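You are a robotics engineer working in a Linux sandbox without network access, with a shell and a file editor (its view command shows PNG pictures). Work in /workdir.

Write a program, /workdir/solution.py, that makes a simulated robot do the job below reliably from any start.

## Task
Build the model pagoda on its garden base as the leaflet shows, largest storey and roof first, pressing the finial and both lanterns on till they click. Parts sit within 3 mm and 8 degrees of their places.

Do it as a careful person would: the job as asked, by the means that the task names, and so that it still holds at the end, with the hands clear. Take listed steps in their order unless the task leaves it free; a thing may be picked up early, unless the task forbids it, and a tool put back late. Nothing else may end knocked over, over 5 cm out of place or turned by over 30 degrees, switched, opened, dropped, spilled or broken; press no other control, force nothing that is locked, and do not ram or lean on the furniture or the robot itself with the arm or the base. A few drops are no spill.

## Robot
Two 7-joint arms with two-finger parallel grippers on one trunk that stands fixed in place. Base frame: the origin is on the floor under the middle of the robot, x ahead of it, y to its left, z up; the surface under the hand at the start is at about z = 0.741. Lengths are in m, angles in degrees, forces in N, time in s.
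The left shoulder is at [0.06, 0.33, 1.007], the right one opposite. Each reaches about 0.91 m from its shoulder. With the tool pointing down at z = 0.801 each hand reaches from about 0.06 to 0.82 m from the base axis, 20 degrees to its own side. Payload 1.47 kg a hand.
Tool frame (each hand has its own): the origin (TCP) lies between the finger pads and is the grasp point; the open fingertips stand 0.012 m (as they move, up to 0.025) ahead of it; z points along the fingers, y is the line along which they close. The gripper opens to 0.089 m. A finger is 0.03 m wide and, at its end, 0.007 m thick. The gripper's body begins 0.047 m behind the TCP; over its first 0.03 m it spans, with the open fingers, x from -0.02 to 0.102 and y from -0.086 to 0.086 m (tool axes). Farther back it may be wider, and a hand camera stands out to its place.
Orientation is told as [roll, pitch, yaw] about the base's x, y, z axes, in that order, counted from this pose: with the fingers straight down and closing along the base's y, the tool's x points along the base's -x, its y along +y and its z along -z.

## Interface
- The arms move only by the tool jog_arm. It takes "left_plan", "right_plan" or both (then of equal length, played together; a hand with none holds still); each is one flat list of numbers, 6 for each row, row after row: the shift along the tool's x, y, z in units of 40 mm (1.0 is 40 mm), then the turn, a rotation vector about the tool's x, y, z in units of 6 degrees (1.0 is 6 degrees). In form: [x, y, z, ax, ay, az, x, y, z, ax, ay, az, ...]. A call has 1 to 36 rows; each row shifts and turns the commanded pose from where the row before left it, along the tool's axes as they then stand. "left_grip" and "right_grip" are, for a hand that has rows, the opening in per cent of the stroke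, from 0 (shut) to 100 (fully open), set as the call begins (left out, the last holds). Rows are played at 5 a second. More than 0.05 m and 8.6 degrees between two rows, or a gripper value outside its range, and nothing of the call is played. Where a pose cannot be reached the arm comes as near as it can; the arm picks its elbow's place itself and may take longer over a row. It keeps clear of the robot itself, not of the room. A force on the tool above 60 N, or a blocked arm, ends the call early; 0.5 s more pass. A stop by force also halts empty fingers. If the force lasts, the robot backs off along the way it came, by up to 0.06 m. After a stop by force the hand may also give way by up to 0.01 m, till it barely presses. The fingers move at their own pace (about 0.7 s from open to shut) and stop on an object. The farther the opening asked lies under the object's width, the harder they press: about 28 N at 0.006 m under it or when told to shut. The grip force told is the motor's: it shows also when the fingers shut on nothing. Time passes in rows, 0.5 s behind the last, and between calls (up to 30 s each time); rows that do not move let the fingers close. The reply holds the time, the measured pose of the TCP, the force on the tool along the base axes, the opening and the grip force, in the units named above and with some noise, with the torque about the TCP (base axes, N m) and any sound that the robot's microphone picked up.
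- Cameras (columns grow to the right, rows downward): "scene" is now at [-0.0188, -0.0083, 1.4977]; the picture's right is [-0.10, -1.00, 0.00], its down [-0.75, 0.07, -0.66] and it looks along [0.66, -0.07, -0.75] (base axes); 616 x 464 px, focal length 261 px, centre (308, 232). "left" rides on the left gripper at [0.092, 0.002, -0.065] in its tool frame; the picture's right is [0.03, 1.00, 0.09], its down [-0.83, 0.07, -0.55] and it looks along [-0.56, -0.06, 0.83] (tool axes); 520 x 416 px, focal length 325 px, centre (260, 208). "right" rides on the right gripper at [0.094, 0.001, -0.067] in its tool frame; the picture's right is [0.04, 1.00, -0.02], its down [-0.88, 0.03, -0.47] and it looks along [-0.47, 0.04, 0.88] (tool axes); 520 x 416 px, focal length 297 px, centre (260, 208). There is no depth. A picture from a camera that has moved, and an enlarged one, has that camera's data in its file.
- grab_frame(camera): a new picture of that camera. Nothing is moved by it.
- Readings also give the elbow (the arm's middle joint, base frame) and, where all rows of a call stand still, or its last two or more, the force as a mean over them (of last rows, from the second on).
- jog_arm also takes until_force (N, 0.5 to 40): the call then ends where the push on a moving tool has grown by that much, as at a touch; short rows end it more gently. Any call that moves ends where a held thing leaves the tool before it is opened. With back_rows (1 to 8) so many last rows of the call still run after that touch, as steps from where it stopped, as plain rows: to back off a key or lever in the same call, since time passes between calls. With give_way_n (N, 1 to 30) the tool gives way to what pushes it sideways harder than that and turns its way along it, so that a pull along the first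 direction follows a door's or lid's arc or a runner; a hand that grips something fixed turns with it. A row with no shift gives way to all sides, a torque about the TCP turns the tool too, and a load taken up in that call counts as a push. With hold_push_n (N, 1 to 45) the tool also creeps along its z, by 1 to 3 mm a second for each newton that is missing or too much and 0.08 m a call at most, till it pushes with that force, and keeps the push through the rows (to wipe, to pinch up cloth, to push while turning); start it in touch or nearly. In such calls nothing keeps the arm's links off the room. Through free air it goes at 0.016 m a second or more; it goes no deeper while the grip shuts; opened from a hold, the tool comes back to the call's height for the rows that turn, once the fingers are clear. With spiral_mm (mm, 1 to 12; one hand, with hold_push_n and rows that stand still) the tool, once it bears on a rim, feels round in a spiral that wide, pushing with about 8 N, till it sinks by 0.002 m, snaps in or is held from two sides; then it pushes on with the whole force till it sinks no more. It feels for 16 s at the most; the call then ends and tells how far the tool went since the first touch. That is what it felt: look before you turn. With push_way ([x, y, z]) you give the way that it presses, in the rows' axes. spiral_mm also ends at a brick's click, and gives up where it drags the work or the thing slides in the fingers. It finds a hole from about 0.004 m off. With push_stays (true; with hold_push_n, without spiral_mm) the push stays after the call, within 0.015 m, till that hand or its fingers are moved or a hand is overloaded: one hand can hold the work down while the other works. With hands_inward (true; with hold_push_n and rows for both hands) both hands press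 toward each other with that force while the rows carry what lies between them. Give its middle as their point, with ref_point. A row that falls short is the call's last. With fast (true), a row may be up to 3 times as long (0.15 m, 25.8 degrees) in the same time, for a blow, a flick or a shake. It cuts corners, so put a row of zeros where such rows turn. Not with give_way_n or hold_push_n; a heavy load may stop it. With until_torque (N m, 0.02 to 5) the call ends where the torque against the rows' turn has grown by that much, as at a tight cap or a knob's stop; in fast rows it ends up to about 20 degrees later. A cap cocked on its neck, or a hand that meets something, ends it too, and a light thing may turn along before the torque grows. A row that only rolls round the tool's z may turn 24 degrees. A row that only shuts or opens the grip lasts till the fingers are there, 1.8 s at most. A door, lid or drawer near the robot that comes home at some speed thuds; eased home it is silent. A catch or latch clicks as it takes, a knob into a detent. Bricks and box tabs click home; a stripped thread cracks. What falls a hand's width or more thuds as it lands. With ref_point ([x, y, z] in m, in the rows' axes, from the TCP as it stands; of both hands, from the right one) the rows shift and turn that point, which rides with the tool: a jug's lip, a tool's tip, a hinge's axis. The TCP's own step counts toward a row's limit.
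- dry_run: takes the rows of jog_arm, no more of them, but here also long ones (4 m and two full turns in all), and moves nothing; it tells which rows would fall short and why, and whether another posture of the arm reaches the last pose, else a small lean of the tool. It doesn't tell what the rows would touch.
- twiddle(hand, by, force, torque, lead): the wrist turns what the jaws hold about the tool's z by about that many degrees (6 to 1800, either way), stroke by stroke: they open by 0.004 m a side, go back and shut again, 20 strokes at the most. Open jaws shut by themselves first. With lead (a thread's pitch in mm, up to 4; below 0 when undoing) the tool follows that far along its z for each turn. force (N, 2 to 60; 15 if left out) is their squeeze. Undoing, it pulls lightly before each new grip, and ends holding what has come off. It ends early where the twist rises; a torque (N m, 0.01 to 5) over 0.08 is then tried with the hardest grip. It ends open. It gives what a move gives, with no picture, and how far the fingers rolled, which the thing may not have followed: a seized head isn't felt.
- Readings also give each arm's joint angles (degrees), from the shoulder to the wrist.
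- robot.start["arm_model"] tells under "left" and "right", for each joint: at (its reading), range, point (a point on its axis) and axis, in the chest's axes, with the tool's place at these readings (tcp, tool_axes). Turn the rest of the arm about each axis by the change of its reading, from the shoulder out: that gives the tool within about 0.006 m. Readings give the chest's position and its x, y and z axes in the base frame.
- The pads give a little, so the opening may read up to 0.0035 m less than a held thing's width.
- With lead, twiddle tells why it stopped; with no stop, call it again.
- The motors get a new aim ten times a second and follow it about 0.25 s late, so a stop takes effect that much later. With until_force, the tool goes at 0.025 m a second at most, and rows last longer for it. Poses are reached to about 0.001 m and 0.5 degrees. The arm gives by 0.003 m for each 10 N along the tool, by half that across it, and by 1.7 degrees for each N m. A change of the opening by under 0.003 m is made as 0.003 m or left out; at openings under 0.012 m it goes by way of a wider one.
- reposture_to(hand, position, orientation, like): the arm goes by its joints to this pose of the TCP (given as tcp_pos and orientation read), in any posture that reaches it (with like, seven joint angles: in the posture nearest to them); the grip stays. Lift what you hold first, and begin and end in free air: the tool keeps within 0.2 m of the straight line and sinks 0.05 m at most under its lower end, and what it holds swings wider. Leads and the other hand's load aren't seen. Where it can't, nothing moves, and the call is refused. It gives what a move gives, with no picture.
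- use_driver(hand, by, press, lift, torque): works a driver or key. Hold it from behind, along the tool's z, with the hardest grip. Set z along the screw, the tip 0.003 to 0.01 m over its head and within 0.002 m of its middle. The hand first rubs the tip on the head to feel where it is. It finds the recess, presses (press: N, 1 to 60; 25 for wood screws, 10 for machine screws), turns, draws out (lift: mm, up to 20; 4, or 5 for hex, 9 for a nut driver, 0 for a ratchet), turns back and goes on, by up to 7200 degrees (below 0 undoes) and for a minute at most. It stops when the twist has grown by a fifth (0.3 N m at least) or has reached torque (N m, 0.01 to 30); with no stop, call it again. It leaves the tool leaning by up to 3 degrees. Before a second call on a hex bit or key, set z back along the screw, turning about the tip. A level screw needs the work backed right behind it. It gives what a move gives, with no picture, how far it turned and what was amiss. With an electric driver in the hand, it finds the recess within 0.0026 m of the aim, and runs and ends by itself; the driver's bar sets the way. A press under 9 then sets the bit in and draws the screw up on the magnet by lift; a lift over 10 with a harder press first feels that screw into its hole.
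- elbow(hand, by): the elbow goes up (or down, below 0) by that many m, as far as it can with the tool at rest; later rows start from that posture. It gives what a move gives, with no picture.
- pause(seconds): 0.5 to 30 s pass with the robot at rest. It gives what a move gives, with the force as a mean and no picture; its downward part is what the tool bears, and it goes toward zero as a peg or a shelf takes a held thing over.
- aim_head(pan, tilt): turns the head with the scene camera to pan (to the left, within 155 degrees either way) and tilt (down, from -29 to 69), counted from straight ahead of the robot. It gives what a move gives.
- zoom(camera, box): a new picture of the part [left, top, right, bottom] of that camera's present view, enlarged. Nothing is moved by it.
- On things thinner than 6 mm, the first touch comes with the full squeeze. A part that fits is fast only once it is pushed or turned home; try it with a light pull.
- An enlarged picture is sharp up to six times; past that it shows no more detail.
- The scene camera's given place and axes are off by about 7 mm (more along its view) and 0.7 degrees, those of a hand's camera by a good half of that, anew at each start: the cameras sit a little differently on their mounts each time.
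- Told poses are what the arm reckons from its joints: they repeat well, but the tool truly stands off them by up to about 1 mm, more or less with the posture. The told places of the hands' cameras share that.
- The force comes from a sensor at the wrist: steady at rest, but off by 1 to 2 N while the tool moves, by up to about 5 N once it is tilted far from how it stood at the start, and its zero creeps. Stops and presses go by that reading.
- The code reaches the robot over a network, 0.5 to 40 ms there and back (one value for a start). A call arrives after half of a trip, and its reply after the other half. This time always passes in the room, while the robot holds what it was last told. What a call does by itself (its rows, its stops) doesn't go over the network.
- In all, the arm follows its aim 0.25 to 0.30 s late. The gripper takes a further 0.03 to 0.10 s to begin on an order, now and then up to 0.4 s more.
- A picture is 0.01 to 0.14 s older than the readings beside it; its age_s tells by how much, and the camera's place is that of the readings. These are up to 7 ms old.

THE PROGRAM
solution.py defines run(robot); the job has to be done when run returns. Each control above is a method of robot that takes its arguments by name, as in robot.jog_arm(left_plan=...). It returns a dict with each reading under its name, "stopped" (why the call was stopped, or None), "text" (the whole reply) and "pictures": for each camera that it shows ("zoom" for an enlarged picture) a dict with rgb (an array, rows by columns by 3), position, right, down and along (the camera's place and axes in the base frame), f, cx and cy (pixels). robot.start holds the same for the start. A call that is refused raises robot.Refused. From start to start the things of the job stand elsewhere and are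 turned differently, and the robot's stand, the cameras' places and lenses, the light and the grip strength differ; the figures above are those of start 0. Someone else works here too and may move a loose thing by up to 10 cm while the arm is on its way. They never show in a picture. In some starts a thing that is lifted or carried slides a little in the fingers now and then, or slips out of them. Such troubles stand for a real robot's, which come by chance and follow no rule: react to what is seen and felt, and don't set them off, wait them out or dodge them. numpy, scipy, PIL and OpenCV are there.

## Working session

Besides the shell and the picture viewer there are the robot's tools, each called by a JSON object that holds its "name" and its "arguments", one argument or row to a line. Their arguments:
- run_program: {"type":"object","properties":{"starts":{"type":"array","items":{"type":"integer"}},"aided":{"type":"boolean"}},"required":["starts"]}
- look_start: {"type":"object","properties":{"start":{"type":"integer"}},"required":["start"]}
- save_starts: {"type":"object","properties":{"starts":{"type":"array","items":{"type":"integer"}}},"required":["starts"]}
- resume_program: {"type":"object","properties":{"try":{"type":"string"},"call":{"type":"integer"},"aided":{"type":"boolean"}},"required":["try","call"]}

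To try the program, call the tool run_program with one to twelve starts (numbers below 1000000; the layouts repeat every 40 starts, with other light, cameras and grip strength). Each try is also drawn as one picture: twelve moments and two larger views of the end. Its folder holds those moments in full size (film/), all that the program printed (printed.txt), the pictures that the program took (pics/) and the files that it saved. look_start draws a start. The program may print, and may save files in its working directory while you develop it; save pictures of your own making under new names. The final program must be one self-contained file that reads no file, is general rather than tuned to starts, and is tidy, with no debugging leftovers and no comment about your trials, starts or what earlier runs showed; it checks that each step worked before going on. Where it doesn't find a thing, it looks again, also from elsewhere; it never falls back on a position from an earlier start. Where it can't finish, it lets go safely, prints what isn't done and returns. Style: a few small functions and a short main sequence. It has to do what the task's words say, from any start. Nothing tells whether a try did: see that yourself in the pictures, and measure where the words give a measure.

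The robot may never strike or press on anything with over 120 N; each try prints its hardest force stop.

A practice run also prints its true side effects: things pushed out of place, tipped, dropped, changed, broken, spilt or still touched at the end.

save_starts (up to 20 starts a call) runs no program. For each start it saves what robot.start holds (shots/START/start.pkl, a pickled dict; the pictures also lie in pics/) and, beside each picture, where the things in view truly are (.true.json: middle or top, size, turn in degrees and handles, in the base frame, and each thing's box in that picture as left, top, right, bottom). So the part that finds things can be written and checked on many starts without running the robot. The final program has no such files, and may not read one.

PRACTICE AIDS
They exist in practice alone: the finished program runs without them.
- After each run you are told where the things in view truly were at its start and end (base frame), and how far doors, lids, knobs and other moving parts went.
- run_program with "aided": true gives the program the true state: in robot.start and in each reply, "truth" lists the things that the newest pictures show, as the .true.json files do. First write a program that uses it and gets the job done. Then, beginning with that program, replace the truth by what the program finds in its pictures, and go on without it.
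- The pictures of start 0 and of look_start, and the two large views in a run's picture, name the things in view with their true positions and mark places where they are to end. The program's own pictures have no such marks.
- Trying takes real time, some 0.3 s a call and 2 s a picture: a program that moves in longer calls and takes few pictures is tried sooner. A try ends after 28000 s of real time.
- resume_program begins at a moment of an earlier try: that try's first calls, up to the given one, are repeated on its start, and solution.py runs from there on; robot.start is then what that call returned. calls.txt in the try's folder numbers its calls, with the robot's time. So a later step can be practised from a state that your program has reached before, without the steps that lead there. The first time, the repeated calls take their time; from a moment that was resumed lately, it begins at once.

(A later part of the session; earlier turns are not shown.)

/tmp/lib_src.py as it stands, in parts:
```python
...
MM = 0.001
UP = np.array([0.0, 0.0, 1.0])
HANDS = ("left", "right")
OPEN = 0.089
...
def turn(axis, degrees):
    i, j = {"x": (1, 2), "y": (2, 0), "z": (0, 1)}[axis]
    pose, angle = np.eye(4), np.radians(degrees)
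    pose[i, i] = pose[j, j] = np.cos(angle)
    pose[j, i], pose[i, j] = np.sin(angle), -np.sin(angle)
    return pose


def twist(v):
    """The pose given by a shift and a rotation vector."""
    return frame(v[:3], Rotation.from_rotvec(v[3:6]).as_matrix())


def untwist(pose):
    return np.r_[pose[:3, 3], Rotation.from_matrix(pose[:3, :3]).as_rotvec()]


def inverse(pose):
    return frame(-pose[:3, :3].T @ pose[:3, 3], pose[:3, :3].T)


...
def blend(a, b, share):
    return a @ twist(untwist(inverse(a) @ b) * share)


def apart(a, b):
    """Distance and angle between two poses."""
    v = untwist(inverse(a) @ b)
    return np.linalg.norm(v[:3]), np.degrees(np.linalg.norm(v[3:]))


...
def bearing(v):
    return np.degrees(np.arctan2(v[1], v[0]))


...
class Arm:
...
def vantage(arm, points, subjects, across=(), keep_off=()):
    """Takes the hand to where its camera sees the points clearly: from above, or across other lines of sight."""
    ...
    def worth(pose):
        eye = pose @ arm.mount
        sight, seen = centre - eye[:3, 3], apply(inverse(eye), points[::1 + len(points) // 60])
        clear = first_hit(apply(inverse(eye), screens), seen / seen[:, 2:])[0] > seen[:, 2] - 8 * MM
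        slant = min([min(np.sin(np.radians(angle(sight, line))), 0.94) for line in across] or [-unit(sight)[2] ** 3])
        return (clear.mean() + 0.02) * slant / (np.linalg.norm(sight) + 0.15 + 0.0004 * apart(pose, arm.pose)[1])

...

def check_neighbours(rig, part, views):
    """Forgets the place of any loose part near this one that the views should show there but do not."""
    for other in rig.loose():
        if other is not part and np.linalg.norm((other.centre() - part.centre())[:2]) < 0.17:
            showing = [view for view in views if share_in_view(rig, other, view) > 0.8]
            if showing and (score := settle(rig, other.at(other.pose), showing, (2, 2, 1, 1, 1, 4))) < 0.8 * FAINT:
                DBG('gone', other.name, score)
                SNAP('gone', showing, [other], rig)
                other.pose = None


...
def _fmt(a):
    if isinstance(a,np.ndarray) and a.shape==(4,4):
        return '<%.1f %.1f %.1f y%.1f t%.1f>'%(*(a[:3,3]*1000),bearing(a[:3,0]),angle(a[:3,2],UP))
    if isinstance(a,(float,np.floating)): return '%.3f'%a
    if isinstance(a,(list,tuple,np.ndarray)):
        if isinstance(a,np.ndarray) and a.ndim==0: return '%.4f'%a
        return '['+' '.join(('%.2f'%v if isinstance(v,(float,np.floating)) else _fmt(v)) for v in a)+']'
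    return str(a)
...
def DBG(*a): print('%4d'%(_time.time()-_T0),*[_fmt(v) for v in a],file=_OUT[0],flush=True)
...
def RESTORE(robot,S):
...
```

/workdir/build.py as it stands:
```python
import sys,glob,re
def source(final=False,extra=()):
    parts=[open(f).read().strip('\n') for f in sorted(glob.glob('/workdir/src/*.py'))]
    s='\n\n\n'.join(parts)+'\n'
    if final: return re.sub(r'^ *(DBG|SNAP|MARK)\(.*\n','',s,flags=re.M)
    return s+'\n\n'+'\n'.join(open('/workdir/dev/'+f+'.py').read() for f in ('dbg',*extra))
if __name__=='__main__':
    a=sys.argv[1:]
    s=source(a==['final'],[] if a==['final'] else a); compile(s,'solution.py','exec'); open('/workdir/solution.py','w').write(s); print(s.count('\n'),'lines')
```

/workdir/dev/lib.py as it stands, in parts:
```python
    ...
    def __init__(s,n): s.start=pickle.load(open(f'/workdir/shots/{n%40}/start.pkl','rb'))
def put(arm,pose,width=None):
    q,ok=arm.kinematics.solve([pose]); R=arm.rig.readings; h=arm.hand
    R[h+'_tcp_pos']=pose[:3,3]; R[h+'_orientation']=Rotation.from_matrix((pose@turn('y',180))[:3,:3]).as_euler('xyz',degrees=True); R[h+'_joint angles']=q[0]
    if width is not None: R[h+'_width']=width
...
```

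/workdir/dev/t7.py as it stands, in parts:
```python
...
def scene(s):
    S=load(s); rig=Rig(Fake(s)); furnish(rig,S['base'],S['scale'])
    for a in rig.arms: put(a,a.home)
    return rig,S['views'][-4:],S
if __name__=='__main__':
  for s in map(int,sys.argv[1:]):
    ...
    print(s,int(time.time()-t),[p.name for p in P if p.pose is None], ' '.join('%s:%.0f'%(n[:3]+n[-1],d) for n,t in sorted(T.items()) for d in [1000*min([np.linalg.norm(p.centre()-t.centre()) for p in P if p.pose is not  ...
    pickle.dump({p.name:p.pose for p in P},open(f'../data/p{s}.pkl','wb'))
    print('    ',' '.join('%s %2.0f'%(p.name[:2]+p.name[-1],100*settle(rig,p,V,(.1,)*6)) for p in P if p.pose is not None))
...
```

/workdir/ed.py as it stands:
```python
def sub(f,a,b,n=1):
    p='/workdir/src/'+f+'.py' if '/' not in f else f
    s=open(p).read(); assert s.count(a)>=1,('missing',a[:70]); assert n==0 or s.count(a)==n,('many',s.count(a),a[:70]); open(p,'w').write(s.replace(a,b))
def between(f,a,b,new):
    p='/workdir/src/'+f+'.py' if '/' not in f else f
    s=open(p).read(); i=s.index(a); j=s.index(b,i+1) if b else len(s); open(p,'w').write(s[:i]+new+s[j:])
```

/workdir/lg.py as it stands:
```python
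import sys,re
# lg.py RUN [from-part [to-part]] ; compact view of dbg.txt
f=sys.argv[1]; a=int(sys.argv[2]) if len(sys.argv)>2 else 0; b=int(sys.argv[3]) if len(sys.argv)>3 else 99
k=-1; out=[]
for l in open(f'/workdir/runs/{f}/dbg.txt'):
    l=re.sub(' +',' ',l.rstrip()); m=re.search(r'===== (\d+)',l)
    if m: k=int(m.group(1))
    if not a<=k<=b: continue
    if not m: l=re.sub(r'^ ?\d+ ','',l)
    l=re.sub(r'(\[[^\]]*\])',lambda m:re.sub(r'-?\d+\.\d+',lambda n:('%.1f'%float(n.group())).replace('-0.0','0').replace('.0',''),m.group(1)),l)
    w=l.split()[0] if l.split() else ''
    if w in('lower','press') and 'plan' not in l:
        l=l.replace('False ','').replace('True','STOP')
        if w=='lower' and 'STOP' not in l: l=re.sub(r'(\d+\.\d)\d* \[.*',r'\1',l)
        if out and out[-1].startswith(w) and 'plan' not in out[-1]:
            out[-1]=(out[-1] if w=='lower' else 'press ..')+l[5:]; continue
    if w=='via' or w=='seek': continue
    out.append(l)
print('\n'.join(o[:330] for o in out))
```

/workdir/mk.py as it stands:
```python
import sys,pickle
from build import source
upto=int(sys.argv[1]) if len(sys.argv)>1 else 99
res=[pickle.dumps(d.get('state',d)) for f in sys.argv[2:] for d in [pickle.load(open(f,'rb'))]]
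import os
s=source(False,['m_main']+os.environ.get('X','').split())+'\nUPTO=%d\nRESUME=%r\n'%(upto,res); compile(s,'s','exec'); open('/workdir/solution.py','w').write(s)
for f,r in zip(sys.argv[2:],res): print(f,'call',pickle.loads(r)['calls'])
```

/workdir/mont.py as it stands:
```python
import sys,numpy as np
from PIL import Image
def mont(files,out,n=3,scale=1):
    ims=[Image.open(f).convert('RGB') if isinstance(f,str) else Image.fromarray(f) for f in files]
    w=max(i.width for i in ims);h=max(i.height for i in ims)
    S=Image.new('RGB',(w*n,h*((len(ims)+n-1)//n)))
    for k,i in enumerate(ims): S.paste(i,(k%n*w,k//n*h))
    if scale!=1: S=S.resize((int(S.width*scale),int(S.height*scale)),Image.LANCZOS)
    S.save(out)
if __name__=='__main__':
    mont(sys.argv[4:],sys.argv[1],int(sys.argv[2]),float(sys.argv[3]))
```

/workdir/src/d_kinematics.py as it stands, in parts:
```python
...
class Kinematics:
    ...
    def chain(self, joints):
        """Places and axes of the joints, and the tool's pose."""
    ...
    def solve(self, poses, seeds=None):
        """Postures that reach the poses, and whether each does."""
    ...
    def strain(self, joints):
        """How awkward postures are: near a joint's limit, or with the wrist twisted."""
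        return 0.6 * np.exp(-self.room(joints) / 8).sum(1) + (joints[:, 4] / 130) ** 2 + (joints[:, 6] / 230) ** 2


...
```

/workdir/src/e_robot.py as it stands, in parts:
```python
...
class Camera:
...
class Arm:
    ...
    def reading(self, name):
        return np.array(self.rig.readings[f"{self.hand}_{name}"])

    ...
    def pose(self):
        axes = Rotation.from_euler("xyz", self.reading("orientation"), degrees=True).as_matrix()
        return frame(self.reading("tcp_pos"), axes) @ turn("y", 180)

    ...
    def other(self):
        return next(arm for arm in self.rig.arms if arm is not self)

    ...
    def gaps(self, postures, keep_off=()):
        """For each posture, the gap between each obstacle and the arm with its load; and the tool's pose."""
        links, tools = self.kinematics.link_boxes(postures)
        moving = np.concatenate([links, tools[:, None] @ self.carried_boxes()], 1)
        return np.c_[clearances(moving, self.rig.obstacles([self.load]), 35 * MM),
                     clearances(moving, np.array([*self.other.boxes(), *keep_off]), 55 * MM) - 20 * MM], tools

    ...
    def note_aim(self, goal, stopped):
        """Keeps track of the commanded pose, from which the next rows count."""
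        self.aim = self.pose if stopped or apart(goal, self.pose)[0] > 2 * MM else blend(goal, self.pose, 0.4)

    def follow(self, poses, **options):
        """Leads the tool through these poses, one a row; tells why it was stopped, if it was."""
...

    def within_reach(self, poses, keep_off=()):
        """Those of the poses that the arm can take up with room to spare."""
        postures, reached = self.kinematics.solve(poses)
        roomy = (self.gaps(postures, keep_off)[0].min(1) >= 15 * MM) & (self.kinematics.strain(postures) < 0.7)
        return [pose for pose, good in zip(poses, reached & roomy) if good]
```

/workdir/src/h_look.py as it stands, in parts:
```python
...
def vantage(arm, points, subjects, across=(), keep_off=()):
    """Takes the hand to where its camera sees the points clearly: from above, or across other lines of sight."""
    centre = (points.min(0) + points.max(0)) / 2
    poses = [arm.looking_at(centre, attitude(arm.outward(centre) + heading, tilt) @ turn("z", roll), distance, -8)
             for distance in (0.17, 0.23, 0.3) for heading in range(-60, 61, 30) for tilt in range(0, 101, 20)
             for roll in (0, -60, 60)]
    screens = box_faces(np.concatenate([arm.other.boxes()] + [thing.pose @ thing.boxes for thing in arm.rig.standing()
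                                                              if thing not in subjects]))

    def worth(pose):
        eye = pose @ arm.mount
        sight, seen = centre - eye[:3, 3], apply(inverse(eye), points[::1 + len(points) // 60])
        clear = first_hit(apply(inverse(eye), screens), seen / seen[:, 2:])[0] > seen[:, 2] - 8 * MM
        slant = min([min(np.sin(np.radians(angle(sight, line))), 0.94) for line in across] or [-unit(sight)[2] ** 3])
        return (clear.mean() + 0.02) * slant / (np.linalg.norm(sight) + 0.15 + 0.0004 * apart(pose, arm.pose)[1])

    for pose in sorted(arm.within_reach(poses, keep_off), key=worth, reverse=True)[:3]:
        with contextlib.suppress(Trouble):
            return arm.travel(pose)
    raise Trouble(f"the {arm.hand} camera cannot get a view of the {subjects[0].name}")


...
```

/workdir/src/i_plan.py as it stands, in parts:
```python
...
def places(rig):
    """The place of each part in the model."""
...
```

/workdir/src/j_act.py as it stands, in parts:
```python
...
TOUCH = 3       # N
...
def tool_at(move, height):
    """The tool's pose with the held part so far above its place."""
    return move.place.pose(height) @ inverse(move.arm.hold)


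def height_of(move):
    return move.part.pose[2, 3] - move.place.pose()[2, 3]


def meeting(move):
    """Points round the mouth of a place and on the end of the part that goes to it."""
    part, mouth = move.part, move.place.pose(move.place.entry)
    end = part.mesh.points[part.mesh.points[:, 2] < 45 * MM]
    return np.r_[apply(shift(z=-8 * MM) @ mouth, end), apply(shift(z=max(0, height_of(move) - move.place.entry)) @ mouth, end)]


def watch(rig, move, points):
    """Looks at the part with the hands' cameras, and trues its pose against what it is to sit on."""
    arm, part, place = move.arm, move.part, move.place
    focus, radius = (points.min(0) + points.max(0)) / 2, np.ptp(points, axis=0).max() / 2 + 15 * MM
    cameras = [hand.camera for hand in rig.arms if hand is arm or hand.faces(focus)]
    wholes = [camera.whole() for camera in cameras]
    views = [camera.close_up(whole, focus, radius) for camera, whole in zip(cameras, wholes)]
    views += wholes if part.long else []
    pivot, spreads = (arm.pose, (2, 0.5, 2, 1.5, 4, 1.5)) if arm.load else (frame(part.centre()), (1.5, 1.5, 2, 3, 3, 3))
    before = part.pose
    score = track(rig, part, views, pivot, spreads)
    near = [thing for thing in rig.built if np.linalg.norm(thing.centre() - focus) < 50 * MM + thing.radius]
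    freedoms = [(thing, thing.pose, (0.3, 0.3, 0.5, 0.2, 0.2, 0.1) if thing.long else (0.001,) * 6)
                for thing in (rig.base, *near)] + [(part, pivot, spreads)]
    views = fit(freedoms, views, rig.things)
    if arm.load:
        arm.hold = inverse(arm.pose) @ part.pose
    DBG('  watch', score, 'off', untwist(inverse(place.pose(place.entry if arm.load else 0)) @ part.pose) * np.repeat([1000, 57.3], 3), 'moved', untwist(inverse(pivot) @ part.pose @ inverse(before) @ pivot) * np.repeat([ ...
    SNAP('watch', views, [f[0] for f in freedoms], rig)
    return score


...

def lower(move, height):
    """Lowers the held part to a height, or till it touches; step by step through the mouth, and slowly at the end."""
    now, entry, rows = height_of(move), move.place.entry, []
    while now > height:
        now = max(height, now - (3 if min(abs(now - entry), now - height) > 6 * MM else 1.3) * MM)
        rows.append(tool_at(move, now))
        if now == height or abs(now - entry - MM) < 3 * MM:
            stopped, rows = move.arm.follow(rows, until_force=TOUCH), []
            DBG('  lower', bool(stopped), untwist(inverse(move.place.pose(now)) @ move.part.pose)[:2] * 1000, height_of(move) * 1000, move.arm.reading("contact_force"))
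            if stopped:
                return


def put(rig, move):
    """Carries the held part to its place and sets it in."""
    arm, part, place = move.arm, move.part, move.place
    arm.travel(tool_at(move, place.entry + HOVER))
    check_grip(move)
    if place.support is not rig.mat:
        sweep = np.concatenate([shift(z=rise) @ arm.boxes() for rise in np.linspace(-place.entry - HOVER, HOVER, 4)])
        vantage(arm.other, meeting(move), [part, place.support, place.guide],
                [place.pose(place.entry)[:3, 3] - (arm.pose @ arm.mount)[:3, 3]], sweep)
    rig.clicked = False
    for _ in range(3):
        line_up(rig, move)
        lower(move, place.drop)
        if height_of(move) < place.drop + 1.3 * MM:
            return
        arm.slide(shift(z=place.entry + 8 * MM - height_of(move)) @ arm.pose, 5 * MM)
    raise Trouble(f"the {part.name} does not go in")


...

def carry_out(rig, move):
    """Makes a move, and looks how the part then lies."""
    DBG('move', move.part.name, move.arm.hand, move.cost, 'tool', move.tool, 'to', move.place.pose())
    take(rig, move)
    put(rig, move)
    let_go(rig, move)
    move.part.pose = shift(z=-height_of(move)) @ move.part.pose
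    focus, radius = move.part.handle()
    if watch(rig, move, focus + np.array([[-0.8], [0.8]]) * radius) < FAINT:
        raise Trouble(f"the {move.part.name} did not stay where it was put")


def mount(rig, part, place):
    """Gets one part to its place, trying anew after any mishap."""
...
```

{"name": "resume_program", "arguments": {
  "try": "022_start10",
  "call": 86
}}

```text
start 10: the program ran to its end; ended at 169 s after 78 calls; force stops 0; side effects: none; picture: runs/023_start10/film.png
truly, at the start (base frame, m): pagoda storey middle [0.576, -0.215, 0.776], turned 110.0 degrees; pagoda roof middle [0.695, 0.243, 0.767], turned -173.0 degrees; pagoda storey middle [0.607, -0.401, 0.773], turned 22.0 degrees; pagoda roof middle [0.697, 0.114, 0.767], turned -89.0 degrees; pagoda storey middle [0.597, -0.141, 0.773], turned -40.0 degrees; pagoda roof middle [0.575, 0.263, 0.767], turned -96.0 degrees; pagoda storey middle [0.583, -0.299, 0.773], turned 17.0 degrees; pagoda roof middle [0.579, 0.151, 0.767], turned 156.0 degrees; pagoda storey middle [0.649, -0.159, 0.773], turned -100.0 degrees; pagoda roof middle [0.735, 0.355, 0.767], turned -99.0 degrees; heart pillar middle [0.743, -0.41, 0.889], turned 60.0 degrees; spire block middle [0.684, -0.208, 0.763], turned -168.0 degrees; ringed spire middle [0.531, -0.19, 0.769], turned -77.0 degrees; stone stair middle [0.671, -0.402, 0.764], turned -172.0 degrees; stone lantern middle [0.738, -0.265, 0.776], turned -146.0 degrees; stone lantern middle [0.714, -0.374, 0.766], turned -103.0 degrees
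truly, at the end (base frame, m): pagoda storey middle [0.576, -0.215, 0.776], turned 110.0 degrees; pagoda roof middle [0.695, 0.243, 0.767], turned -173.0 degrees; pagoda storey middle [0.607, -0.401, 0.773], turned 22.0 degrees; pagoda roof middle [0.697, 0.114, 0.767], turned -89.0 degrees; pagoda storey middle [0.597, -0.141, 0.773], turned -40.0 degrees; pagoda roof middle [0.575, 0.263, 0.767], turned -96.0 degrees; pagoda storey middle [0.583, -0.299, 0.773], turned 17.0 degrees; pagoda roof middle [0.579, 0.151, 0.767], turned 156.0 degrees; pagoda storey middle [0.649, -0.159, 0.773], turned -100.0 degrees; pagoda roof middle [0.735, 0.355, 0.767], turned -99.0 degrees; heart pillar middle [0.743, -0.41, 0.889], turned 60.0 degrees; spire block middle [0.684, -0.208, 0.763], turned -168.0 degrees; ringed spire middle [0.531, -0.19, 0.769], turned -77.0 degrees; stone lantern middle [0.738, -0.265, 0.776], turned -146.0 degrees; stone lantern middle [0.714, -0.374, 0.766], turned -103.0 degrees; garden base middle [0.67, -0.026, 0.771], turned -88.0 degrees
```

```bash
cd /workdir && cat runs/023_start10/dbg.txt
```

```text
  78 1.300 0 {}
  78       4   1   0  -1   0   1   1   0  -2  -2  -3  -4  -4
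  78      -8  -7   3   4   4   4   4   1   4   2   4   1   3
  78      13  -2   2   5  -1  -1   0   1   3   4   5  -3  -2
  85 1.300 0 {'until_force': 3}
  85       3   1   2   0   2   4  -1   1   1   1  -1  -2  -3
  85       0   0   0   0   0   0  -2   0  -2   0   0  -2  -2
  85      -5   0   4   5  -4  -2   1  -1   4   4  -3  -2  -1
  99 1.300 4 {}
  99       3  -4  -3  -2  -2  -2  -1   0  -3   1   0  -3   1
  99      -5   0   0  -1   2   2   0   1   0   0   1   1   3
  99     -11   1  -4   1   4   1   5  -1   3  -1   1   5   1
 107 0.500 0 {}
 107      -1  -1  -1  -1   0   0   1   1  -1  -1   0   0  -2
 107      -2   1   1   1   0   0   2   2   0   0   3   3   2
 107      -2   5   0   6  -1   4  -2   4  -2   4  -4   2   0
 114 4 0 {}
 114      -4   0   1   0   0  -3  -1  -2  -1   0   2   2  -1
 114       0   1   1   1   1   0   0  -2   1   0  -1   0   3
 114       0  -5  -1   0   1  -5  -5  -7   1  -4  -5  -6  -1
 122 0 0 {}
 122      -5  -4  -4  -4  -4  -4  -4  -4  -4  -4  -4  -4  -4
 122       2   4   4   4   4   4   4   4   4   4   4   4   4
 122      -2  -3  -3  -3  -3  -3  -3  -3  -3  -3  -3  -3  -3
```

```bash
cd /workdir && python3 - <<'E'
from ed import *
sub('e_robot',"else blend(goal, self.pose, 0.4)","else goal")
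between('j_act',"def lower(","def put(",'''def lower(move, height):
    """Lowers the held part to a height, or till it touches; slowly at the mouth and at the end."""
    heights = [height_of(move)]
    while heights[-1] > height:
        midway = min(abs(heights[-1] - move.place.entry), heights[-1] - height) > 6 * MM
        heights.append(max(height, heights[-1] - (3 if midway else 1) * MM))
    stopped = move.arm.follow([tool_at(move, h) for h in heights], until_force=TOUCH)
    DBG('  lower', bool(stopped), untwist(inverse(move.place.pose(height_of(move))) @ move.part.pose)[:2] * 1000, height_of(move) * 1000, move.arm.reading("contact_force"))


''')
E
python3 mk.py
```

```text
(no output)
```

{"name": "run_program", "arguments": {
  "starts": [3,10,38],
  "aided": true
}}

```text
start 3: the program ran to its end; ended at 592 s after 512 calls; force stops 0; side effects: pg storey2 is still touched; picture: runs/024_start3/film.png
truly, at the start (base frame, m): pagoda storey middle [0.508, -0.098, 0.776], turned -3.0 degrees; pagoda roof middle [0.49, 0.447, 0.767], turned 104.0 degrees; pagoda storey middle [0.515, 0.003, 0.773], turned -120.0 degrees; pagoda roof middle [0.618, 0.272, 0.767], turned 106.0 degrees; pagoda storey middle [0.547, -0.254, 0.773], turned -104.0 degrees; pagoda roof middle [0.481, 0.315, 0.767], turned -85.0 degrees; pagoda storey middle [0.536, -0.158, 0.773], turned -156.0 degrees; pagoda roof middle [0.608, 0.394, 0.767], turned -37.0 degrees; pagoda storey middle [0.581, 0.014, 0.773], turned 171.0 degrees; pagoda roof middle [0.579, 0.527, 0.767], turned -44.0 degrees; heart pillar middle [0.69, -0.288, 0.892], turned -36.0 degrees; spire block middle [0.597, -0.055, 0.762], turned -113.0 degrees; ringed spire middle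 [0.464, 0.063, 0.776], turned 13.0 degrees; stone stair middle [0.653, 0.04, 0.763], turned -170.0 degrees; spire finial middle [0.649, -0.264, 0.763], turned -128.0 degrees; stone lantern middle [0.692, -0.096, 0.766], turned 63.0 degrees
truly, at the end (base frame, m): pagoda storey middle [0.615, 0.132, 0.878], turned -84.0 degrees; pagoda roof middle [0.481, 0.315, 0.767], turned -85.0 degrees; pagoda storey middle [0.536, -0.158, 0.773], turned -156.0 degrees; pagoda storey middle [0.581, 0.014, 0.773], turned 171.0 degrees; spire block middle [0.597, -0.055, 0.762], turned -113.0 degrees; ringed spire middle [0.464, 0.063, 0.776], turned 13.0 degrees; stone stair middle [0.566, 0.127, 0.773], turned -84.0 degrees; stone lantern middle [0.536, 0.074, 0.789], turned 126.0 degrees; stone lantern middle [0.526, 0.172, 0.789], turned -21.0 degrees; garden base middle [0.593, 0.13, 0.771], turned -84.0 degrees; green craft board middle [0.574, 0.128, 0.767], turned -84.0 degrees

start 10: the program ran to its end; ended at 567 s after 459 calls; force stops 0; side effects: pg storey2 is still touched; picture: runs/024_start10/film.png
truly, at the start (base frame, m): pagoda storey middle [0.576, -0.215, 0.776], turned 110.0 degrees; pagoda roof middle [0.695, 0.243, 0.767], turned -173.0 degrees; pagoda storey middle [0.607, -0.401, 0.773], turned 22.0 degrees; pagoda roof middle [0.697, 0.114, 0.767], turned -89.0 degrees; pagoda storey middle [0.597, -0.141, 0.773], turned -40.0 degrees; pagoda roof middle [0.575, 0.263, 0.767], turned -96.0 degrees; pagoda storey middle [0.583, -0.299, 0.773], turned 17.0 degrees; pagoda roof middle [0.579, 0.151, 0.767], turned 156.0 degrees; pagoda storey middle [0.649, -0.159, 0.773], turned -100.0 degrees; pagoda roof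 middle [0.735, 0.355, 0.767], turned -99.0 degrees; heart pillar middle [0.743, -0.41, 0.889], turned 60.0 degrees; spire block middle [0.684, -0.208, 0.763], turned -168.0 degrees; ringed spire middle [0.531, -0.19, 0.769], turned -77.0 degrees; stone stair middle [0.671, -0.402, 0.764], turned -172.0 degrees; stone lantern middle [0.738, -0.265, 0.776], turned -146.0 degrees; stone lantern middle [0.714, -0.374, 0.766], turned -103.0 degrees
truly, at the end (base frame, m): pagoda storey middle [0.691, -0.025, 0.801], turned 92.0 degrees; pagoda roof middle [0.692, -0.025, 0.825], turned -178.0 degrees; pagoda storey middle [0.691, -0.025, 0.875], turned 3.0 degrees; pagoda roof middle [0.697, 0.114, 0.767], turned -89.0 degrees; pagoda storey middle [0.597, -0.141, 0.773], turned -40.0 degrees; pagoda storey middle [0.583, -0.299, 0.773], turned 17.0 degrees; pagoda roof middle [0.579, 0.151, 0.767], turned 156.0 degrees; pagoda storey middle [0.649, -0.159, 0.773], turned -100.0 degrees; spire block middle [0.684, -0.208, 0.763], turned -168.0 degrees; ringed spire middle [0.531, -0.19, 0.769], turned -77.0 degrees; stone lantern middle [0.608, 0.02, 0.789], turned -118.0 degrees; stone lantern middle [0.612, -0.076, 0.789], turned -150.0 degrees; garden base middle [0.67, -0.026, 0.771], turned -88.0 degrees; green craft board middle [0.651, -0.026, 0.768], turned -88.0 degrees; calculator plus button middle [0.808, 0.089, 0.765], slid to -0.0 (shut 0.0, open 0.002); calculator equals button middle [0.814, 0.115, 0.765], slid to -0.0 (shut 0.0, open 0.002)
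truly, parts that move: calculator plus button slides from 0 (shut) to 2 (open) mm: -0 at the start, -0 to -0 on the way, -0 at the end; calculator equals button slides from 0 (shut) to 2 (open) mm: -0 at the start, -0 to -0 on the way, -0 at the end

start 38: the program ran to its end; ended at 246 s after 187 calls; force stops 0; side effects: pg lantern1 is still touched; picture: runs/024_start38/film.png
truly, at the start (base frame, m): pagoda storey middle [0.499, -0.217, 0.766], turned 30.0 degrees; pagoda roof middle [0.489, 0.313, 0.757], turned 94.0 degrees; pagoda storey middle [0.498, -0.121, 0.762], turned 90.0 degrees; pagoda roof middle [0.487, 0.191, 0.757], turned -84.0 degrees; pagoda storey middle [0.569, -0.363, 0.762], turned -150.0 degrees; pagoda roof middle [0.606, 0.244, 0.757], turned -165.0 degrees; pagoda storey middle [0.487, -0.286, 0.762], turned 1.0 degrees; pagoda roof middle [0.611, 0.143, 0.757], turned 114.0 degrees; pagoda storey middle [0.566, -0.136, 0.762], turned -29.0 degrees; pagoda roof middle [0.63, 0.406, 0.757], turned -48.0 degrees; heart pillar middle [0.664, -0.375, 0.877], turned -34.0 degrees; spire block middle [0.59, -0.177, 0.752], turned -29.0 degrees; ringed spire middle [0.427, -0.099, 0.746], turned -83.0 degrees; stone stair middle [0.64, -0.104, 0.753], turned 51.0 degrees; spire finial middle [0.629, -0.398, 0.753], turned -118.0 degrees; stone lantern middle [0.637, -0.205, 0.765], turned -34.0 degrees
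truly, at the end (base frame, m): pagoda storey middle [0.499, -0.217, 0.766], turned 30.0 degrees; pagoda roof middle [0.489, 0.313, 0.757], turned 94.0 degrees; pagoda storey middle [0.498, -0.121, 0.762], turned 90.0 degrees; pagoda roof middle [0.487, 0.191, 0.757], turned -84.0 degrees; pagoda roof middle [0.606, 0.244, 0.757], turned -165.0 degrees; pagoda roof middle [0.611, 0.143, 0.757], turned 114.0 degrees; pagoda storey middle [0.566, -0.136, 0.762], turned -29.0 degrees; spire block middle [0.59, -0.177, 0.752], turned -29.0 degrees; ringed spire middle [0.427, -0.099, 0.746], turned -83.0 degrees; stone lantern middle [0.527, -0.048, 0.808], turned -70.0 degrees; stone lantern middle [0.52, 0.046, 0.778], turned -148.0 degrees; green craft board middle [0.564, 0.002, 0.757], turned -86.0 degrees; garden base middle [0.583, 0.003, 0.761], turned -86.0 degrees
```

```bash
cd /workdir && for s in 3 10; do python3 lg.py 024_start$s 4 | cut -c1-170 | tail -17; done; python3 lg.py 024_start38 1 | cut -c1-170; grep -h TROUBLE runs/024*/dbg.txt
```

```text
watch 0.517 off [0.5 0.2 25.4 -0.2 -0.1 0.1] moved [0.3 0 -0.5 -0.1 0 0] support 0.443
watch 0.512 off [-0.4 0 4.1 -0.1 0 0] moved [-0.6 0 0.7 0.1 -0.1 0.1] support 0.165
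lower STOP [0.1 0] 3.344 [-0.5 0.7 -0.7]
watch 0.534 off [0.3 0 9.3 -0.2 0 0.1] moved [0.5 0.2 -0.7 -0.1 0 -0.1] support 0.257
watch 0.517 off [-0.1 0.4 4.1 -0.1 0 -0.1] moved [-0.6 -0.4 1.1 0.2 0 0.1] support 0.180
lower [-0.2 0] 0.0
watch 0.568 off [0.2 -0.4 -0.1 -0.1 0 0] moved [0.5 -0.4 -0.1 0 0 0] support 0.243
 649 ===== 5 storey 2 call 487 t 552.900
inspect storey 2 0.486 <515.1 3.1 756.6 y60.2 t0.1>
plan storey 2 0.657 [0.4 0.4] [0.7 1.1]
move storey 2 left 0.657 tool <0.0 -0.0 38.5 y-90.0 t180.0> to <615.2 132.3 827.8 y96.4 t0.0>
hover 0.480 <515.3 3.5 756.7 y60.2 t0.1> <515.3 3.3 839.4 y-29.9 t179.7>
down [0.1 -0.1 0.5 3.5 -0.8 1.4]
gripped 46.828 46.300 16.5000 [-0.1 0.7 0]
TROUBLE the right camera cannot get a view of the storey 2
ENDED
done 591.500
hover 0.462 <694.9 243.0 757.1 y6.6 t0.2> <690.8 242.5 826.5 y6.6 t170.1>
down [-0.1 0.4 0.5 1.9 0.3 0.5]
gripped 52.074 51.500 21.7000 [0.1 0.5 0.2]
watch 0.520 off [0.2 1.4 24.5 0.1 0.3 0.1] moved [0 0.3 0 0.2 -0.1 -0.1] support 0.455
watch 0.485 off [-0.3 0 4.4 0 0.3 0.2] moved [-0.1 0 0.1 -0.1 0 -0.2] support 0.295
lower [-0.1 -0.2] -0.0
watch 0.581 off [0.1 -0.1 -0.4 0 0.1 0.1] moved [0.1 0.1 -0.4 0 -0.1 -0.1] support 0.320
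 603 ===== 5 storey 2 call 433 t 524.700
inspect storey 2 0.509 <606.7 -400.6 757.2 y22.0 t0.1>
plan storey 2 1.126 [inf 0.4] [1.1 0.8]
move storey 2 right 1.126 tool <-0.4 0.0 38.5 y0.0 t170.0> to <691.2 -24.9 825.6 y2.5 t0.0>
hover 0.421 <607.0 -400.7 757.3 y22.0 t0.1> <605.7 -401.5 839.8 y22.0 t170.1>
down [1 0.1 0.3 0.8 -0.6 -0.2]
gripped 45.080 44.600 21.9000 [0.4 0 0.1]
TROUBLE the left camera cannot get a view of the storey 2
ENDED
done 567.200
 234 ===== 1 right lantern call 165 t 207.400
inspect right lantern 0.567 <637.3 -205.3 746.7 y130.4 t0.1>
plan right lantern 0.445 [0.5 0.4] [0.5 0.4]
move right lantern right 0.445 tool <0.0 -0.0 40.1 y-90.0 t180.0> to <526.4 -48.8 759.9 y93.7 t0.0>
hover 0.472 <637.4 -205.4 746.8 y130.4 t0.1> <637.6 -205.1 833.7 y40.4 t179.9>
down [0.8 0 0 0.6 1.6 -0.2]
gripped 19.925 19.600 21.6000 [0.5 0 -0.1]
TROUBLE the left camera cannot get a view of the right lantern
ENDED
done 245.600
 407 TROUBLE the right arm finds no free way
 644 TROUBLE the left camera cannot get a view of the storey 2
 693 TROUBLE the right camera cannot get a view of the storey 2
 271 TROUBLE the left camera cannot get a view of the right lantern
```

```bash
cd /workdir/dev && cat t7.py && cat > sim.py <<'E'
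# kinematic rehearsal: perfect sight, no physics.  python3 sim.py LAYOUT|RUN/state00 ...
import lib,os
from t7 import *
G=lib.__dict__
class Bot:
    class Refused(Exception): pass
    n=0
    def out(s,arm,q,width=None):
        T=arm.kinematics.chain([q])[2][0]; h=arm.hand; s.n+=1
        r={h+'_tcp_pos':T[:3,3],h+'_orientation':Rotation.from_matrix((T@turn('y',180))[:3,:3]).as_euler('xyz',degrees=True),h+'_joint angles':np.array(q),'stopped':None,'t':0}
        if width is not None: r[h+'_width']=width
        return r
    def reposture_to(s,hand,position,orientation,like): s.rp+=1; return s.out(s.rig.arms[HANDS.index(hand)],like)
    def jog_arm(s,**a):
        arm=[x for x in s.rig.arms if x.hand+'_plan' in a][0]; T=arm.aim; q=arm.reading('joint angles')
        rows=np.reshape(a[arm.hand+'_plan'],(-1,6))*np.repeat([.04,np.radians(6)],3)
        for r in rows: T=T@twist(r)
        Q,ok=arm.kinematics.solve([T],q)
        if not ok[0]: print('   ROW FALLS SHORT',arm.hand,Q[0].round())
        w=a.get(arm.hand+'_grip'); w=None if w is None else w/100*OPEN
        if w is not None and s.move and s.move.arm is arm and abs(w-max(0,s.move.width-.007))<1e-5: w=s.move.width
        r=s.out(arm,Q[0],w)
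        if s.pressing and len(rows)==1: r['heard']='snap'
        return r
    def aim_head(s,**a): return dict(t=0)
    pause=aim_head
bot=Bot()
class V:
    def __init__(s,p): s.pose=p
Camera.whole=lambda c: V([a.pose@a.mount for a in c.rig.arms if a.camera is c][0] if c.name!='scene' else np.eye(4))
Camera.close_up=lambda c,w,*a:w
for n in ('settle','track','certainty','watch'): G[n]=lambda *a,**k:0.5
G['guess']=lambda rig,part,*a,**k:(0.5,part.pose)
for n in ('check_neighbours','check_model'): G[n]=lambda *a:None
_co,_pr,_va=carry_out,press,vantage
f=lambda T:'h%.0f t%.0f'%(bearing(np.cross(UP,T[:3,1])),np.degrees(np.arctan2(T[2,0],-T[2,2])))
def co(rig,m):
    bot.move=m; a,b=m.part.pose@m.tool,m.place.pose()@m.tool; mat=m.place.support is rig.mat
    if m.cost>float(os.environ.get('C',3.5)) or mat: print('  %s %s c%.1f w%.0f %s>%s %s'%(m.part.name,m.arm.hand[0],m.cost,m.width*1e3,f(a),f(b),'(mat)'*mat))
    _co(rig,m)
def pr(rig,part):
    bot.pressing=True; bot.move=None
    try: _pr(rig,part)
    finally: bot.pressing=False
G['carry_out'],G['press']=co,pr
_D=DBG
def D(*a):
    if 'TROUBLE' in str(a[0]) or os.environ.get('V'): print('  ',*[lib._fmt(v) for v in a])
G['DBG']=D
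def load(s):
    if '/' in s: rig=RESTORE(None,pickle.load(open(f'/workdir/runs/{s}.pkl','rb')))
    else:
        rig,_,S=scene(int(s)); Q=pickle.load(open(f'../data/p{s}.pkl','rb'))
        for p in rig.parts: p.pose=Q[p.name]
    rig.robot=bot; bot.rig=rig; bot.move=None; bot.pressing=False; bot.rp=0
    for a in rig.arms: rig.readings.update(bot.out(a,a.home_posture)); a.aim=a.pose
    return rig
if __name__=='__main__':
  for s in sys.argv[1:]:
    rig=load(s); print('layout',s); t=time.time()
    for part,place in places(rig).items():
        if part in rig.built: continue
        try:
            if not any(w in part.name for w in os.environ.get('P','').split(',')): part.pose=place.pose(); rig.built.append(part); continue
            G['mount'](rig,part,place)
        except Trouble as e:
            print('  FAILED',part.name,e); part.pose=place.pose(); rig.built.append(part)
            for a in rig.arms: a.load=None; rig.readings.update(bot.out(a,a.home_posture)); a.aim=a.pose
    print('  repostures',bot.rp,'time %.0f'%(time.time()-t),flush=True)
E
export OMP_NUM_THREADS=1 OPENBLAS_NUM_THREADS=1; (python3 sim.py 024_start38/state01 > /tmp/a.txt 2>&1 & python3 sim.py 024_start10/state05 > /tmp/b.txt 2>&1; wait); cat /tmp/a.txt /tmp/b.txt | uniq -c | cut -c6-150
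```

```text
from t6 import *
import lib
def scene(s):
    S=load(s); rig=Rig(Fake(s)); furnish(rig,S['base'],S['scale'])
    for a in rig.arms: put(a,a.home)
    return rig,S['views'][-4:],S
if __name__=='__main__':
  for s in map(int,sys.argv[1:]):
    rig,V,S=scene(s); T=true_parts(s,S['scale']); P=rig.parts
    lib._OUT[0]=open(f'/tmp/seek{s}.txt','w'); t=time.time(); search(rig,P,V)
    print(s,int(time.time()-t),[p.name for p in P if p.pose is None], ' '.join('%s:%.0f'%(n[:3]+n[-1],d) for n,t in sorted(T.items()) for d in [1000*min([np.linalg.norm(p.centre()-t.centre()) for p in P if p.pose is not None and p.name[-7:]==n[-7:]]+[9])] if d>3))
    pickle.dump({p.name:p.pose for p in P},open(f'../data/p{s}.pkl','wb'))
    print('    ',' '.join('%s %2.0f'%(p.name[:2]+p.name[-1],100*settle(rig,p,V,(.1,)*6)) for p in P if p.pose is not None))
    mont([draw(v,P,1,rig.things) for v in V],f'../pics/sv{s}.png',2,.9)
 1 layout 024_start38/state01
 1 Traceback (most recent call last):
 1   File "/workdir/dev/sim.py", line 65, in <module>
 1     G['mount'](rig,part,place)
 1     ~~~~~~~~~~^^^^^^^^^^^^^^^^
 1   File "/tmp/lib_src.py", line 1667, in mount
 1     carry_out(rig, plan(rig, part, place))
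 1     ~~~~~~~~~^^^^^^^^^^^^^^^^^^^^^^^^^^^^^
 1   File "/workdir/dev/sim.py", line 40, in co
 1     _co(rig,m)
 1     ~~~^^^^^^^
 1   File "/tmp/lib_src.py", line 1650, in carry_out
 1     put(rig, move)
 1     ~~~^^^^^^^^^^^
 1   File "/workdir/dev/lib.py", line 23, in put
 1     q,ok=arm.kinematics.solve([pose]); R=arm.rig.readings; h=arm.hand
 1          ^^^^^^^^^^^^^^
 1 AttributeError: 'Rig' object has no attribute 'kinematics'
 1 layout 024_start10/state05
 1 Traceback (most recent call last):
 1   File "/workdir/dev/sim.py", line 65, in <module>
 1     G['mount'](rig,part,place)
 1     ~~~~~~~~~~^^^^^^^^^^^^^^^^
 1   File "/tmp/lib_src.py", line 1667, in mount
 1     carry_out(rig, plan(rig, part, place))
 1     ~~~~~~~~~^^^^^^^^^^^^^^^^^^^^^^^^^^^^^
 1   File "/workdir/dev/sim.py", line 40, in co
 1     _co(rig,m)
 1     ~~~^^^^^^^
 1   File "/tmp/lib_src.py", line 1650, in carry_out
 1     put(rig, move)
 1     ~~~^^^^^^^^^^^
 1   File "/workdir/dev/lib.py", line 23, in put
 1     q,ok=arm.kinematics.solve([pose]); R=arm.rig.readings; h=arm.hand
 1          ^^^^^^^^^^^^^^
 1 AttributeError: 'Rig' object has no attribute 'kinematics'
```

```bash
cd /workdir/dev && sed -i 's/^def put(arm/def set_arm(arm/' lib.py && sed -i 's/\bput(a,/set_arm(a,/' t*.py && cat > s2.sh <<'E'
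export OMP_NUM_THREADS=1 OPENBLAS_NUM_THREADS=1; cd /workdir/dev
(python3 sim.py $1 > /tmp/a.txt 2>&1 & python3 sim.py $2 > /tmp/b.txt 2>&1; wait); cat /tmp/a.txt /tmp/b.txt | uniq -c | sed 's/^ *1 //' | tr -s ' ' | cut -c1-150
E
sh s2.sh 024_start38/state01 024_start10/state05
```

```text
/tmp/lib_src.py:890: UserWarning: Gimbal lock detected. Setting third angle to zero since it is not possible to uniquely determine all angles.
 self.reposture(pose, posture)
/tmp/lib_src.py:737: UserWarning: Gimbal lock detected. Setting third angle to zero since it is not possible to uniquely determine all angles.
 reply = getattr(self.robot, control)(**arguments)
/tmp/lib_src.py:1595: UserWarning: Gimbal lock detected. Setting third angle to zero since it is not possible to uniquely determine all angles.
 arm.travel(tool_at(move, place.entry + HOVER))
/tmp/lib_src.py:1502: UserWarning: Gimbal lock detected. Setting third angle to zero since it is not possible to uniquely determine all angles.
 arm.travel(backed_off(part.pose @ move.tool, rise))
layout 024_start38/state01
 TROUBLE the left camera cannot get a view of the right lantern
 FAILED right lantern the left camera cannot get a view of the right lantern
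 finial r c5.3 w13 h-40 t-2>h4 t-2 (mat)
 repostures 228 time 77
/tmp/lib_src.py:1502: UserWarning: Gimbal lock detected. Setting third angle to zero since it is not possible to uniquely determine all angles.
 arm.travel(backed_off(part.pose @ move.tool, rise))
/tmp/lib_src.py:737: UserWarning: Gimbal lock detected. Setting third angle to zero since it is not possible to uniquely determine all angles.
 reply = getattr(self.robot, control)(**arguments)
layout 024_start10/state05
 TROUBLE the left camera cannot get a view of the storey 2
 FAILED storey 2 the left camera cannot get a view of the storey 2
 roof 5 l c3.8 w30 h-8 t20>h2 t20 
 spire block r c4.2 w23 h13 t20>h2 t20 
 repostures 165 time 38
```

```bash
cd /workdir/dev && cat > x3.py <<'E'
import warnings; warnings.simplefilter('ignore')
from sim import *
_r=Arm.route
def r(self,goal,posture):
    try: return _r(self,goal,posture)
    except Trouble:
        rig=self.rig; names=[t.name+str(k) for t in rig.things if t.pose is not None and t is not self.load for k,b in enumerate(t.boxes)]+['other%d'%k for k in range(30)]
        print('no route',self.hand,lib._fmt(self.pose),self.reading('joint angles').round(),'->',lib._fmt(goal),posture.round(),'other',self.other.reading('joint angles').round())
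        for a in (self.reading('joint angles'),):
            g,_=self.gaps(np.linspace(a,posture,12)); print([(names[x.argmin()],int(x.min()*1000)) for x in g])
        raise
Arm.route=r
for s,k in (('024_start38/state01',1),('024_start10/state05',5),('024_start3/state05',5)):
    rig=load(s); part,place=list(places(rig).items())[k]
    try: mount(rig,part,place)
    except Trouble: pass
E
python3 x3.py | cut -c1-260
```

```text
no route left <360.0 399.9 1107.0 y-0.0 t180.0> [-13. -32.  -0. 123.   0.  89. -13.] -> <430.8 -49.3 804.8 y-63.3 t100.0> [ 86.  43. -16. 113. -76.  73.  93.] other [ 31.  24.  -0. 109.  -0.  47.  27.]
[('desk0', 35), ('desk0', 35), ('desk0', 35), ('desk0', 35), ('desk0', 35), ('desk0', 35), ('other15', -34), ('other2', -72), ('other2', -57), ('other14', -65), ('other16', -18), ('ringed spire2', 15)]
no route left <360.0 399.9 1107.0 y-0.0 t180.0> [-13. -32.  -0. 123.   0.  89. -13.] -> <388.1 -84.1 828.8 y-63.3 t100.0> [ 91.  42. -15. 109. -71.  78.  88.] other [ 31.  24.  -0. 109.  -0.  47.  27.]
[('desk0', 35), ('desk0', 35), ('desk0', 35), ('desk0', 35), ('desk0', 35), ('desk0', 35), ('other15', -36), ('other2', -96), ('other2', -66), ('other16', -60), ('other16', 16), ('other0', 33)]
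no route left <360.0 399.9 1107.0 y-0.0 t180.0> [-13. -32.  -0. 123.   0.  89. -13.] -> <421.5 38.1 848.5 y34.8 t120.0> [ 39.  24.   0. 161.  -0. -65.  60.] other [ 31.  24.  -0. 109.  -0.  47.  27.]
[('desk0', 35), ('desk0', 35), ('desk0', 35), ('desk0', 35), ('desk0', 35), ('desk0', 35), ('desk0', 35), ('desk0', 35), ('desk0', 35), ('other14', 25), ('other11', 19), ('other13', 29)]
   TROUBLE the left camera cannot get a view of the right lantern
no route left <359.9 399.9 1107.1 y-0.0 t180.0> [-13. -32.   0. 123.   0.  89. -13.] -> <595.3 -22.4 849.3 y0.7 t100.0> [ 44.  60.  12.  99.  54. -75. -24.] other [28. 44. -2. 68. -4. 59. 26.]
[('desk0', 35), ('desk0', 35), ('desk0', 35), ('desk0', 35), ('desk0', 35), ('other15', 18), ('other15', -30), ('other15', -70), ('other14', -61), ('other15', -57), ('other16', -33), ('left lantern1', 21)]
no route left <359.9 399.9 1107.1 y-0.0 t180.0> [-13. -32.   0. 123.   0.  89. -13.] -> <543.8 -21.9 880.1 y0.7 t100.0> [ 49.  52.  11. 110.  59. -77. -21.] other [28. 44. -2. 68. -4. 59. 26.]
[('desk0', 35), ('desk0', 35), ('desk0', 35), ('desk0', 35), ('desk0', 35), ('other15', 8), ('other15', -38), ('other14', -55), ('other16', -48), ('other15', -34), ('other2', 10), ('desk0', 35)]
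no route left <359.9 399.9 1107.1 y-0.0 t180.0> [-13. -32.   0. 123.   0.  89. -13.] -> <543.6 -28.1 878.3 y84.9 t100.0> [ 49.  52.  11. 109.  60. -77.  38.] other [28. 44. -2. 68. -4. 59. 26.]
[('desk0', 35), ('desk0', 35), ('desk0', 35), ('desk0', 35), ('desk0', 35), ('other15', 6), ('other15', -38), ('other15', -73), ('other14', -61), ('other16', -44), ('other16', 2), ('desk0', 35)]
   TROUBLE the left camera cannot get a view of the storey 2
no route right <359.9 -400.1 1107.1 y-0.0 t180.0> [-13. -32.  -0. 123.   0.  89. -13.] -> <524.4 113.9 855.1 y9.8 t100.0> [ 54.  59.  12.  99.  54. -74. -24.] other [20. 26.  0. 93.  0. 61. 26.]
[('desk0', 35), ('desk0', 35), ('desk0', 35), ('desk0', 35), ('desk0', 35), ('desk0', 35), ('other15', 28), ('other14', -23), ('other14', -55), ('other15', -37), ('other6', -21), ('ringed spire2', 18)]
no route right <359.9 -400.1 1107.1 y-0.0 t180.0> [-13. -32.  -0. 123.   0.  89. -13.] -> <529.8 96.3 868.6 y94.1 t100.0> [ 54.  55.  10. 105.  53. -73. -82.] other [20. 26.  0. 93.  0. 61. 26.]
[('desk0', 35), ('desk0', 35), ('desk0', 35), ('desk0', 35), ('desk0', 35), ('desk0', 35), ('desk0', 35), ('other15', -8), ('other15', -55), ('other16', -49), ('other8', -25), ('roof 10', 20)]
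no route right <359.9 -400.1 1107.1 y-0.0 t180.0> [-13. -32.  -0. 123.   0.  89. -13.] -> <522.3 134.8 863.9 y-74.5 t100.0> [ 55.  60.  14.  94.  56. -74.  31.] other [20. 26.  0. 93.  0. 61. 26.]
[('desk0', 35), ('desk0', 35), ('desk0', 35), ('desk0', 35), ('desk0', 35), ('desk0', 35), ('other15', 15), ('other15', -34), ('other15', -74), ('other14', -53), ('other3', -28), ('roof 10', 22)]
   TROUBLE the right camera cannot get a view of the storey 2
```

```bash
cd /workdir && python3 - <<'E'
from ed import *
sub('e_robot',"[0].min(1) >= 15 * MM) & (self","[0].min(1) >= 25 * MM) & (self")
between('e_robot',"    def within_reach(",None,'''    def within_reach(self, poses, keep_off=()):
        """Those of the poses that the arm can take up with room to spare."""
        postures, reached = self.kinematics.solve(poses)
        easy = np.flatnonzero(reached & (self.kinematics.strain(postures) < 0.7))
        return [poses[k] for k in easy[self.gaps(postures, keep_off)[0][easy].min(1) >= 25 * MM]]

    def headroom(self, pose):
        """The narrowest gap on the joints' straight way to a pose."""
        way = np.linspace(self.reading("joint angles"), self.kinematics.solve([pose])[0][0], 8)
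        return self.gaps(way[2:])[0].min()
''')
sub('h_look',"(np.linalg.norm(sight) + 0.15 + 0.0004 * apart(pose, arm.pose)[1])","(np.linalg.norm(sight) + 0.25 + 0.0006 * apart(pose, arm.pose)[1])")
sub('h_look',"""    for pose in sorted(arm.within_reach(poses, keep_off), key=worth, reverse=True)[:3]:
""","""    best = sorted(((worth(pose), pose) for pose in arm.within_reach(poses, keep_off)), key=first)[-20:]
    for _, pose in sorted(best, key=lambda one: -one[0] * (0.15 + max(arm.headroom(one[1]), -10 * MM)))[:8]:
""")
E
cd dev; sed -i '1a import warnings; warnings.simplefilter("ignore")' sim.py; sh s2.sh "024_start38/state01 024_start3/state02" "024_start10/state01 31"
```

```text
layout 024_start38/state01
 finial r c5.3 w13 h-40 t-2>h4 t-2 (mat)
 repostures 200 time 63
layout 024_start3/state02
 stair l c4.4 w30 h-80 t-0>h6 t0 (mat)
 finial r c3.6 w14 h150 t-2>h6 t90 
 repostures 207 time 47
layout 024_start10/state01
 right lantern r c3.9 w17 h-3 t14>h2 t14 (mat)
 roof 5 l c3.8 w30 h-8 t20>h2 t20 
 spire block r c4.2 w23 h13 t20>h2 t20 
 repostures 216 time 60
layout 31
 TROUBLE the left camera cannot get a view of the right lantern
 FAILED right lantern the left camera cannot get a view of the right lantern
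 stair r c3.6 w29 h-159 t0>h7 t0 
 spire block r c4.2 w24 h-30 t20>h7 t20 
 finial r c5.7 w14 h9 t53>h-83 t-40 
 repostures 220 time 61
```

```bash
cd /workdir && python3 - <<'E'
from ed import *
sub('h_look',"for distance in (0.17, 0.23, 0.3) for","for distance in (0.17, 0.23, 0.3, 0.4) for")
sub('j_act',"""        vantage(arm.other, meeting(move), [part, place.support, place.guide],
                [place.pose(place.entry)[:3, 3] - (arm.pose @ arm.mount)[:3, 3]], sweep)
""","""        with contextlib.suppress(Trouble):
            vantage(arm.other, meeting(move), [part, place.support, place.guide],
                    [place.pose(place.entry)[:3, 3] - (arm.pose @ arm.mount)[:3, 3]], sweep)
""")
E
python3 mk.py
```

```text
(no output)
```

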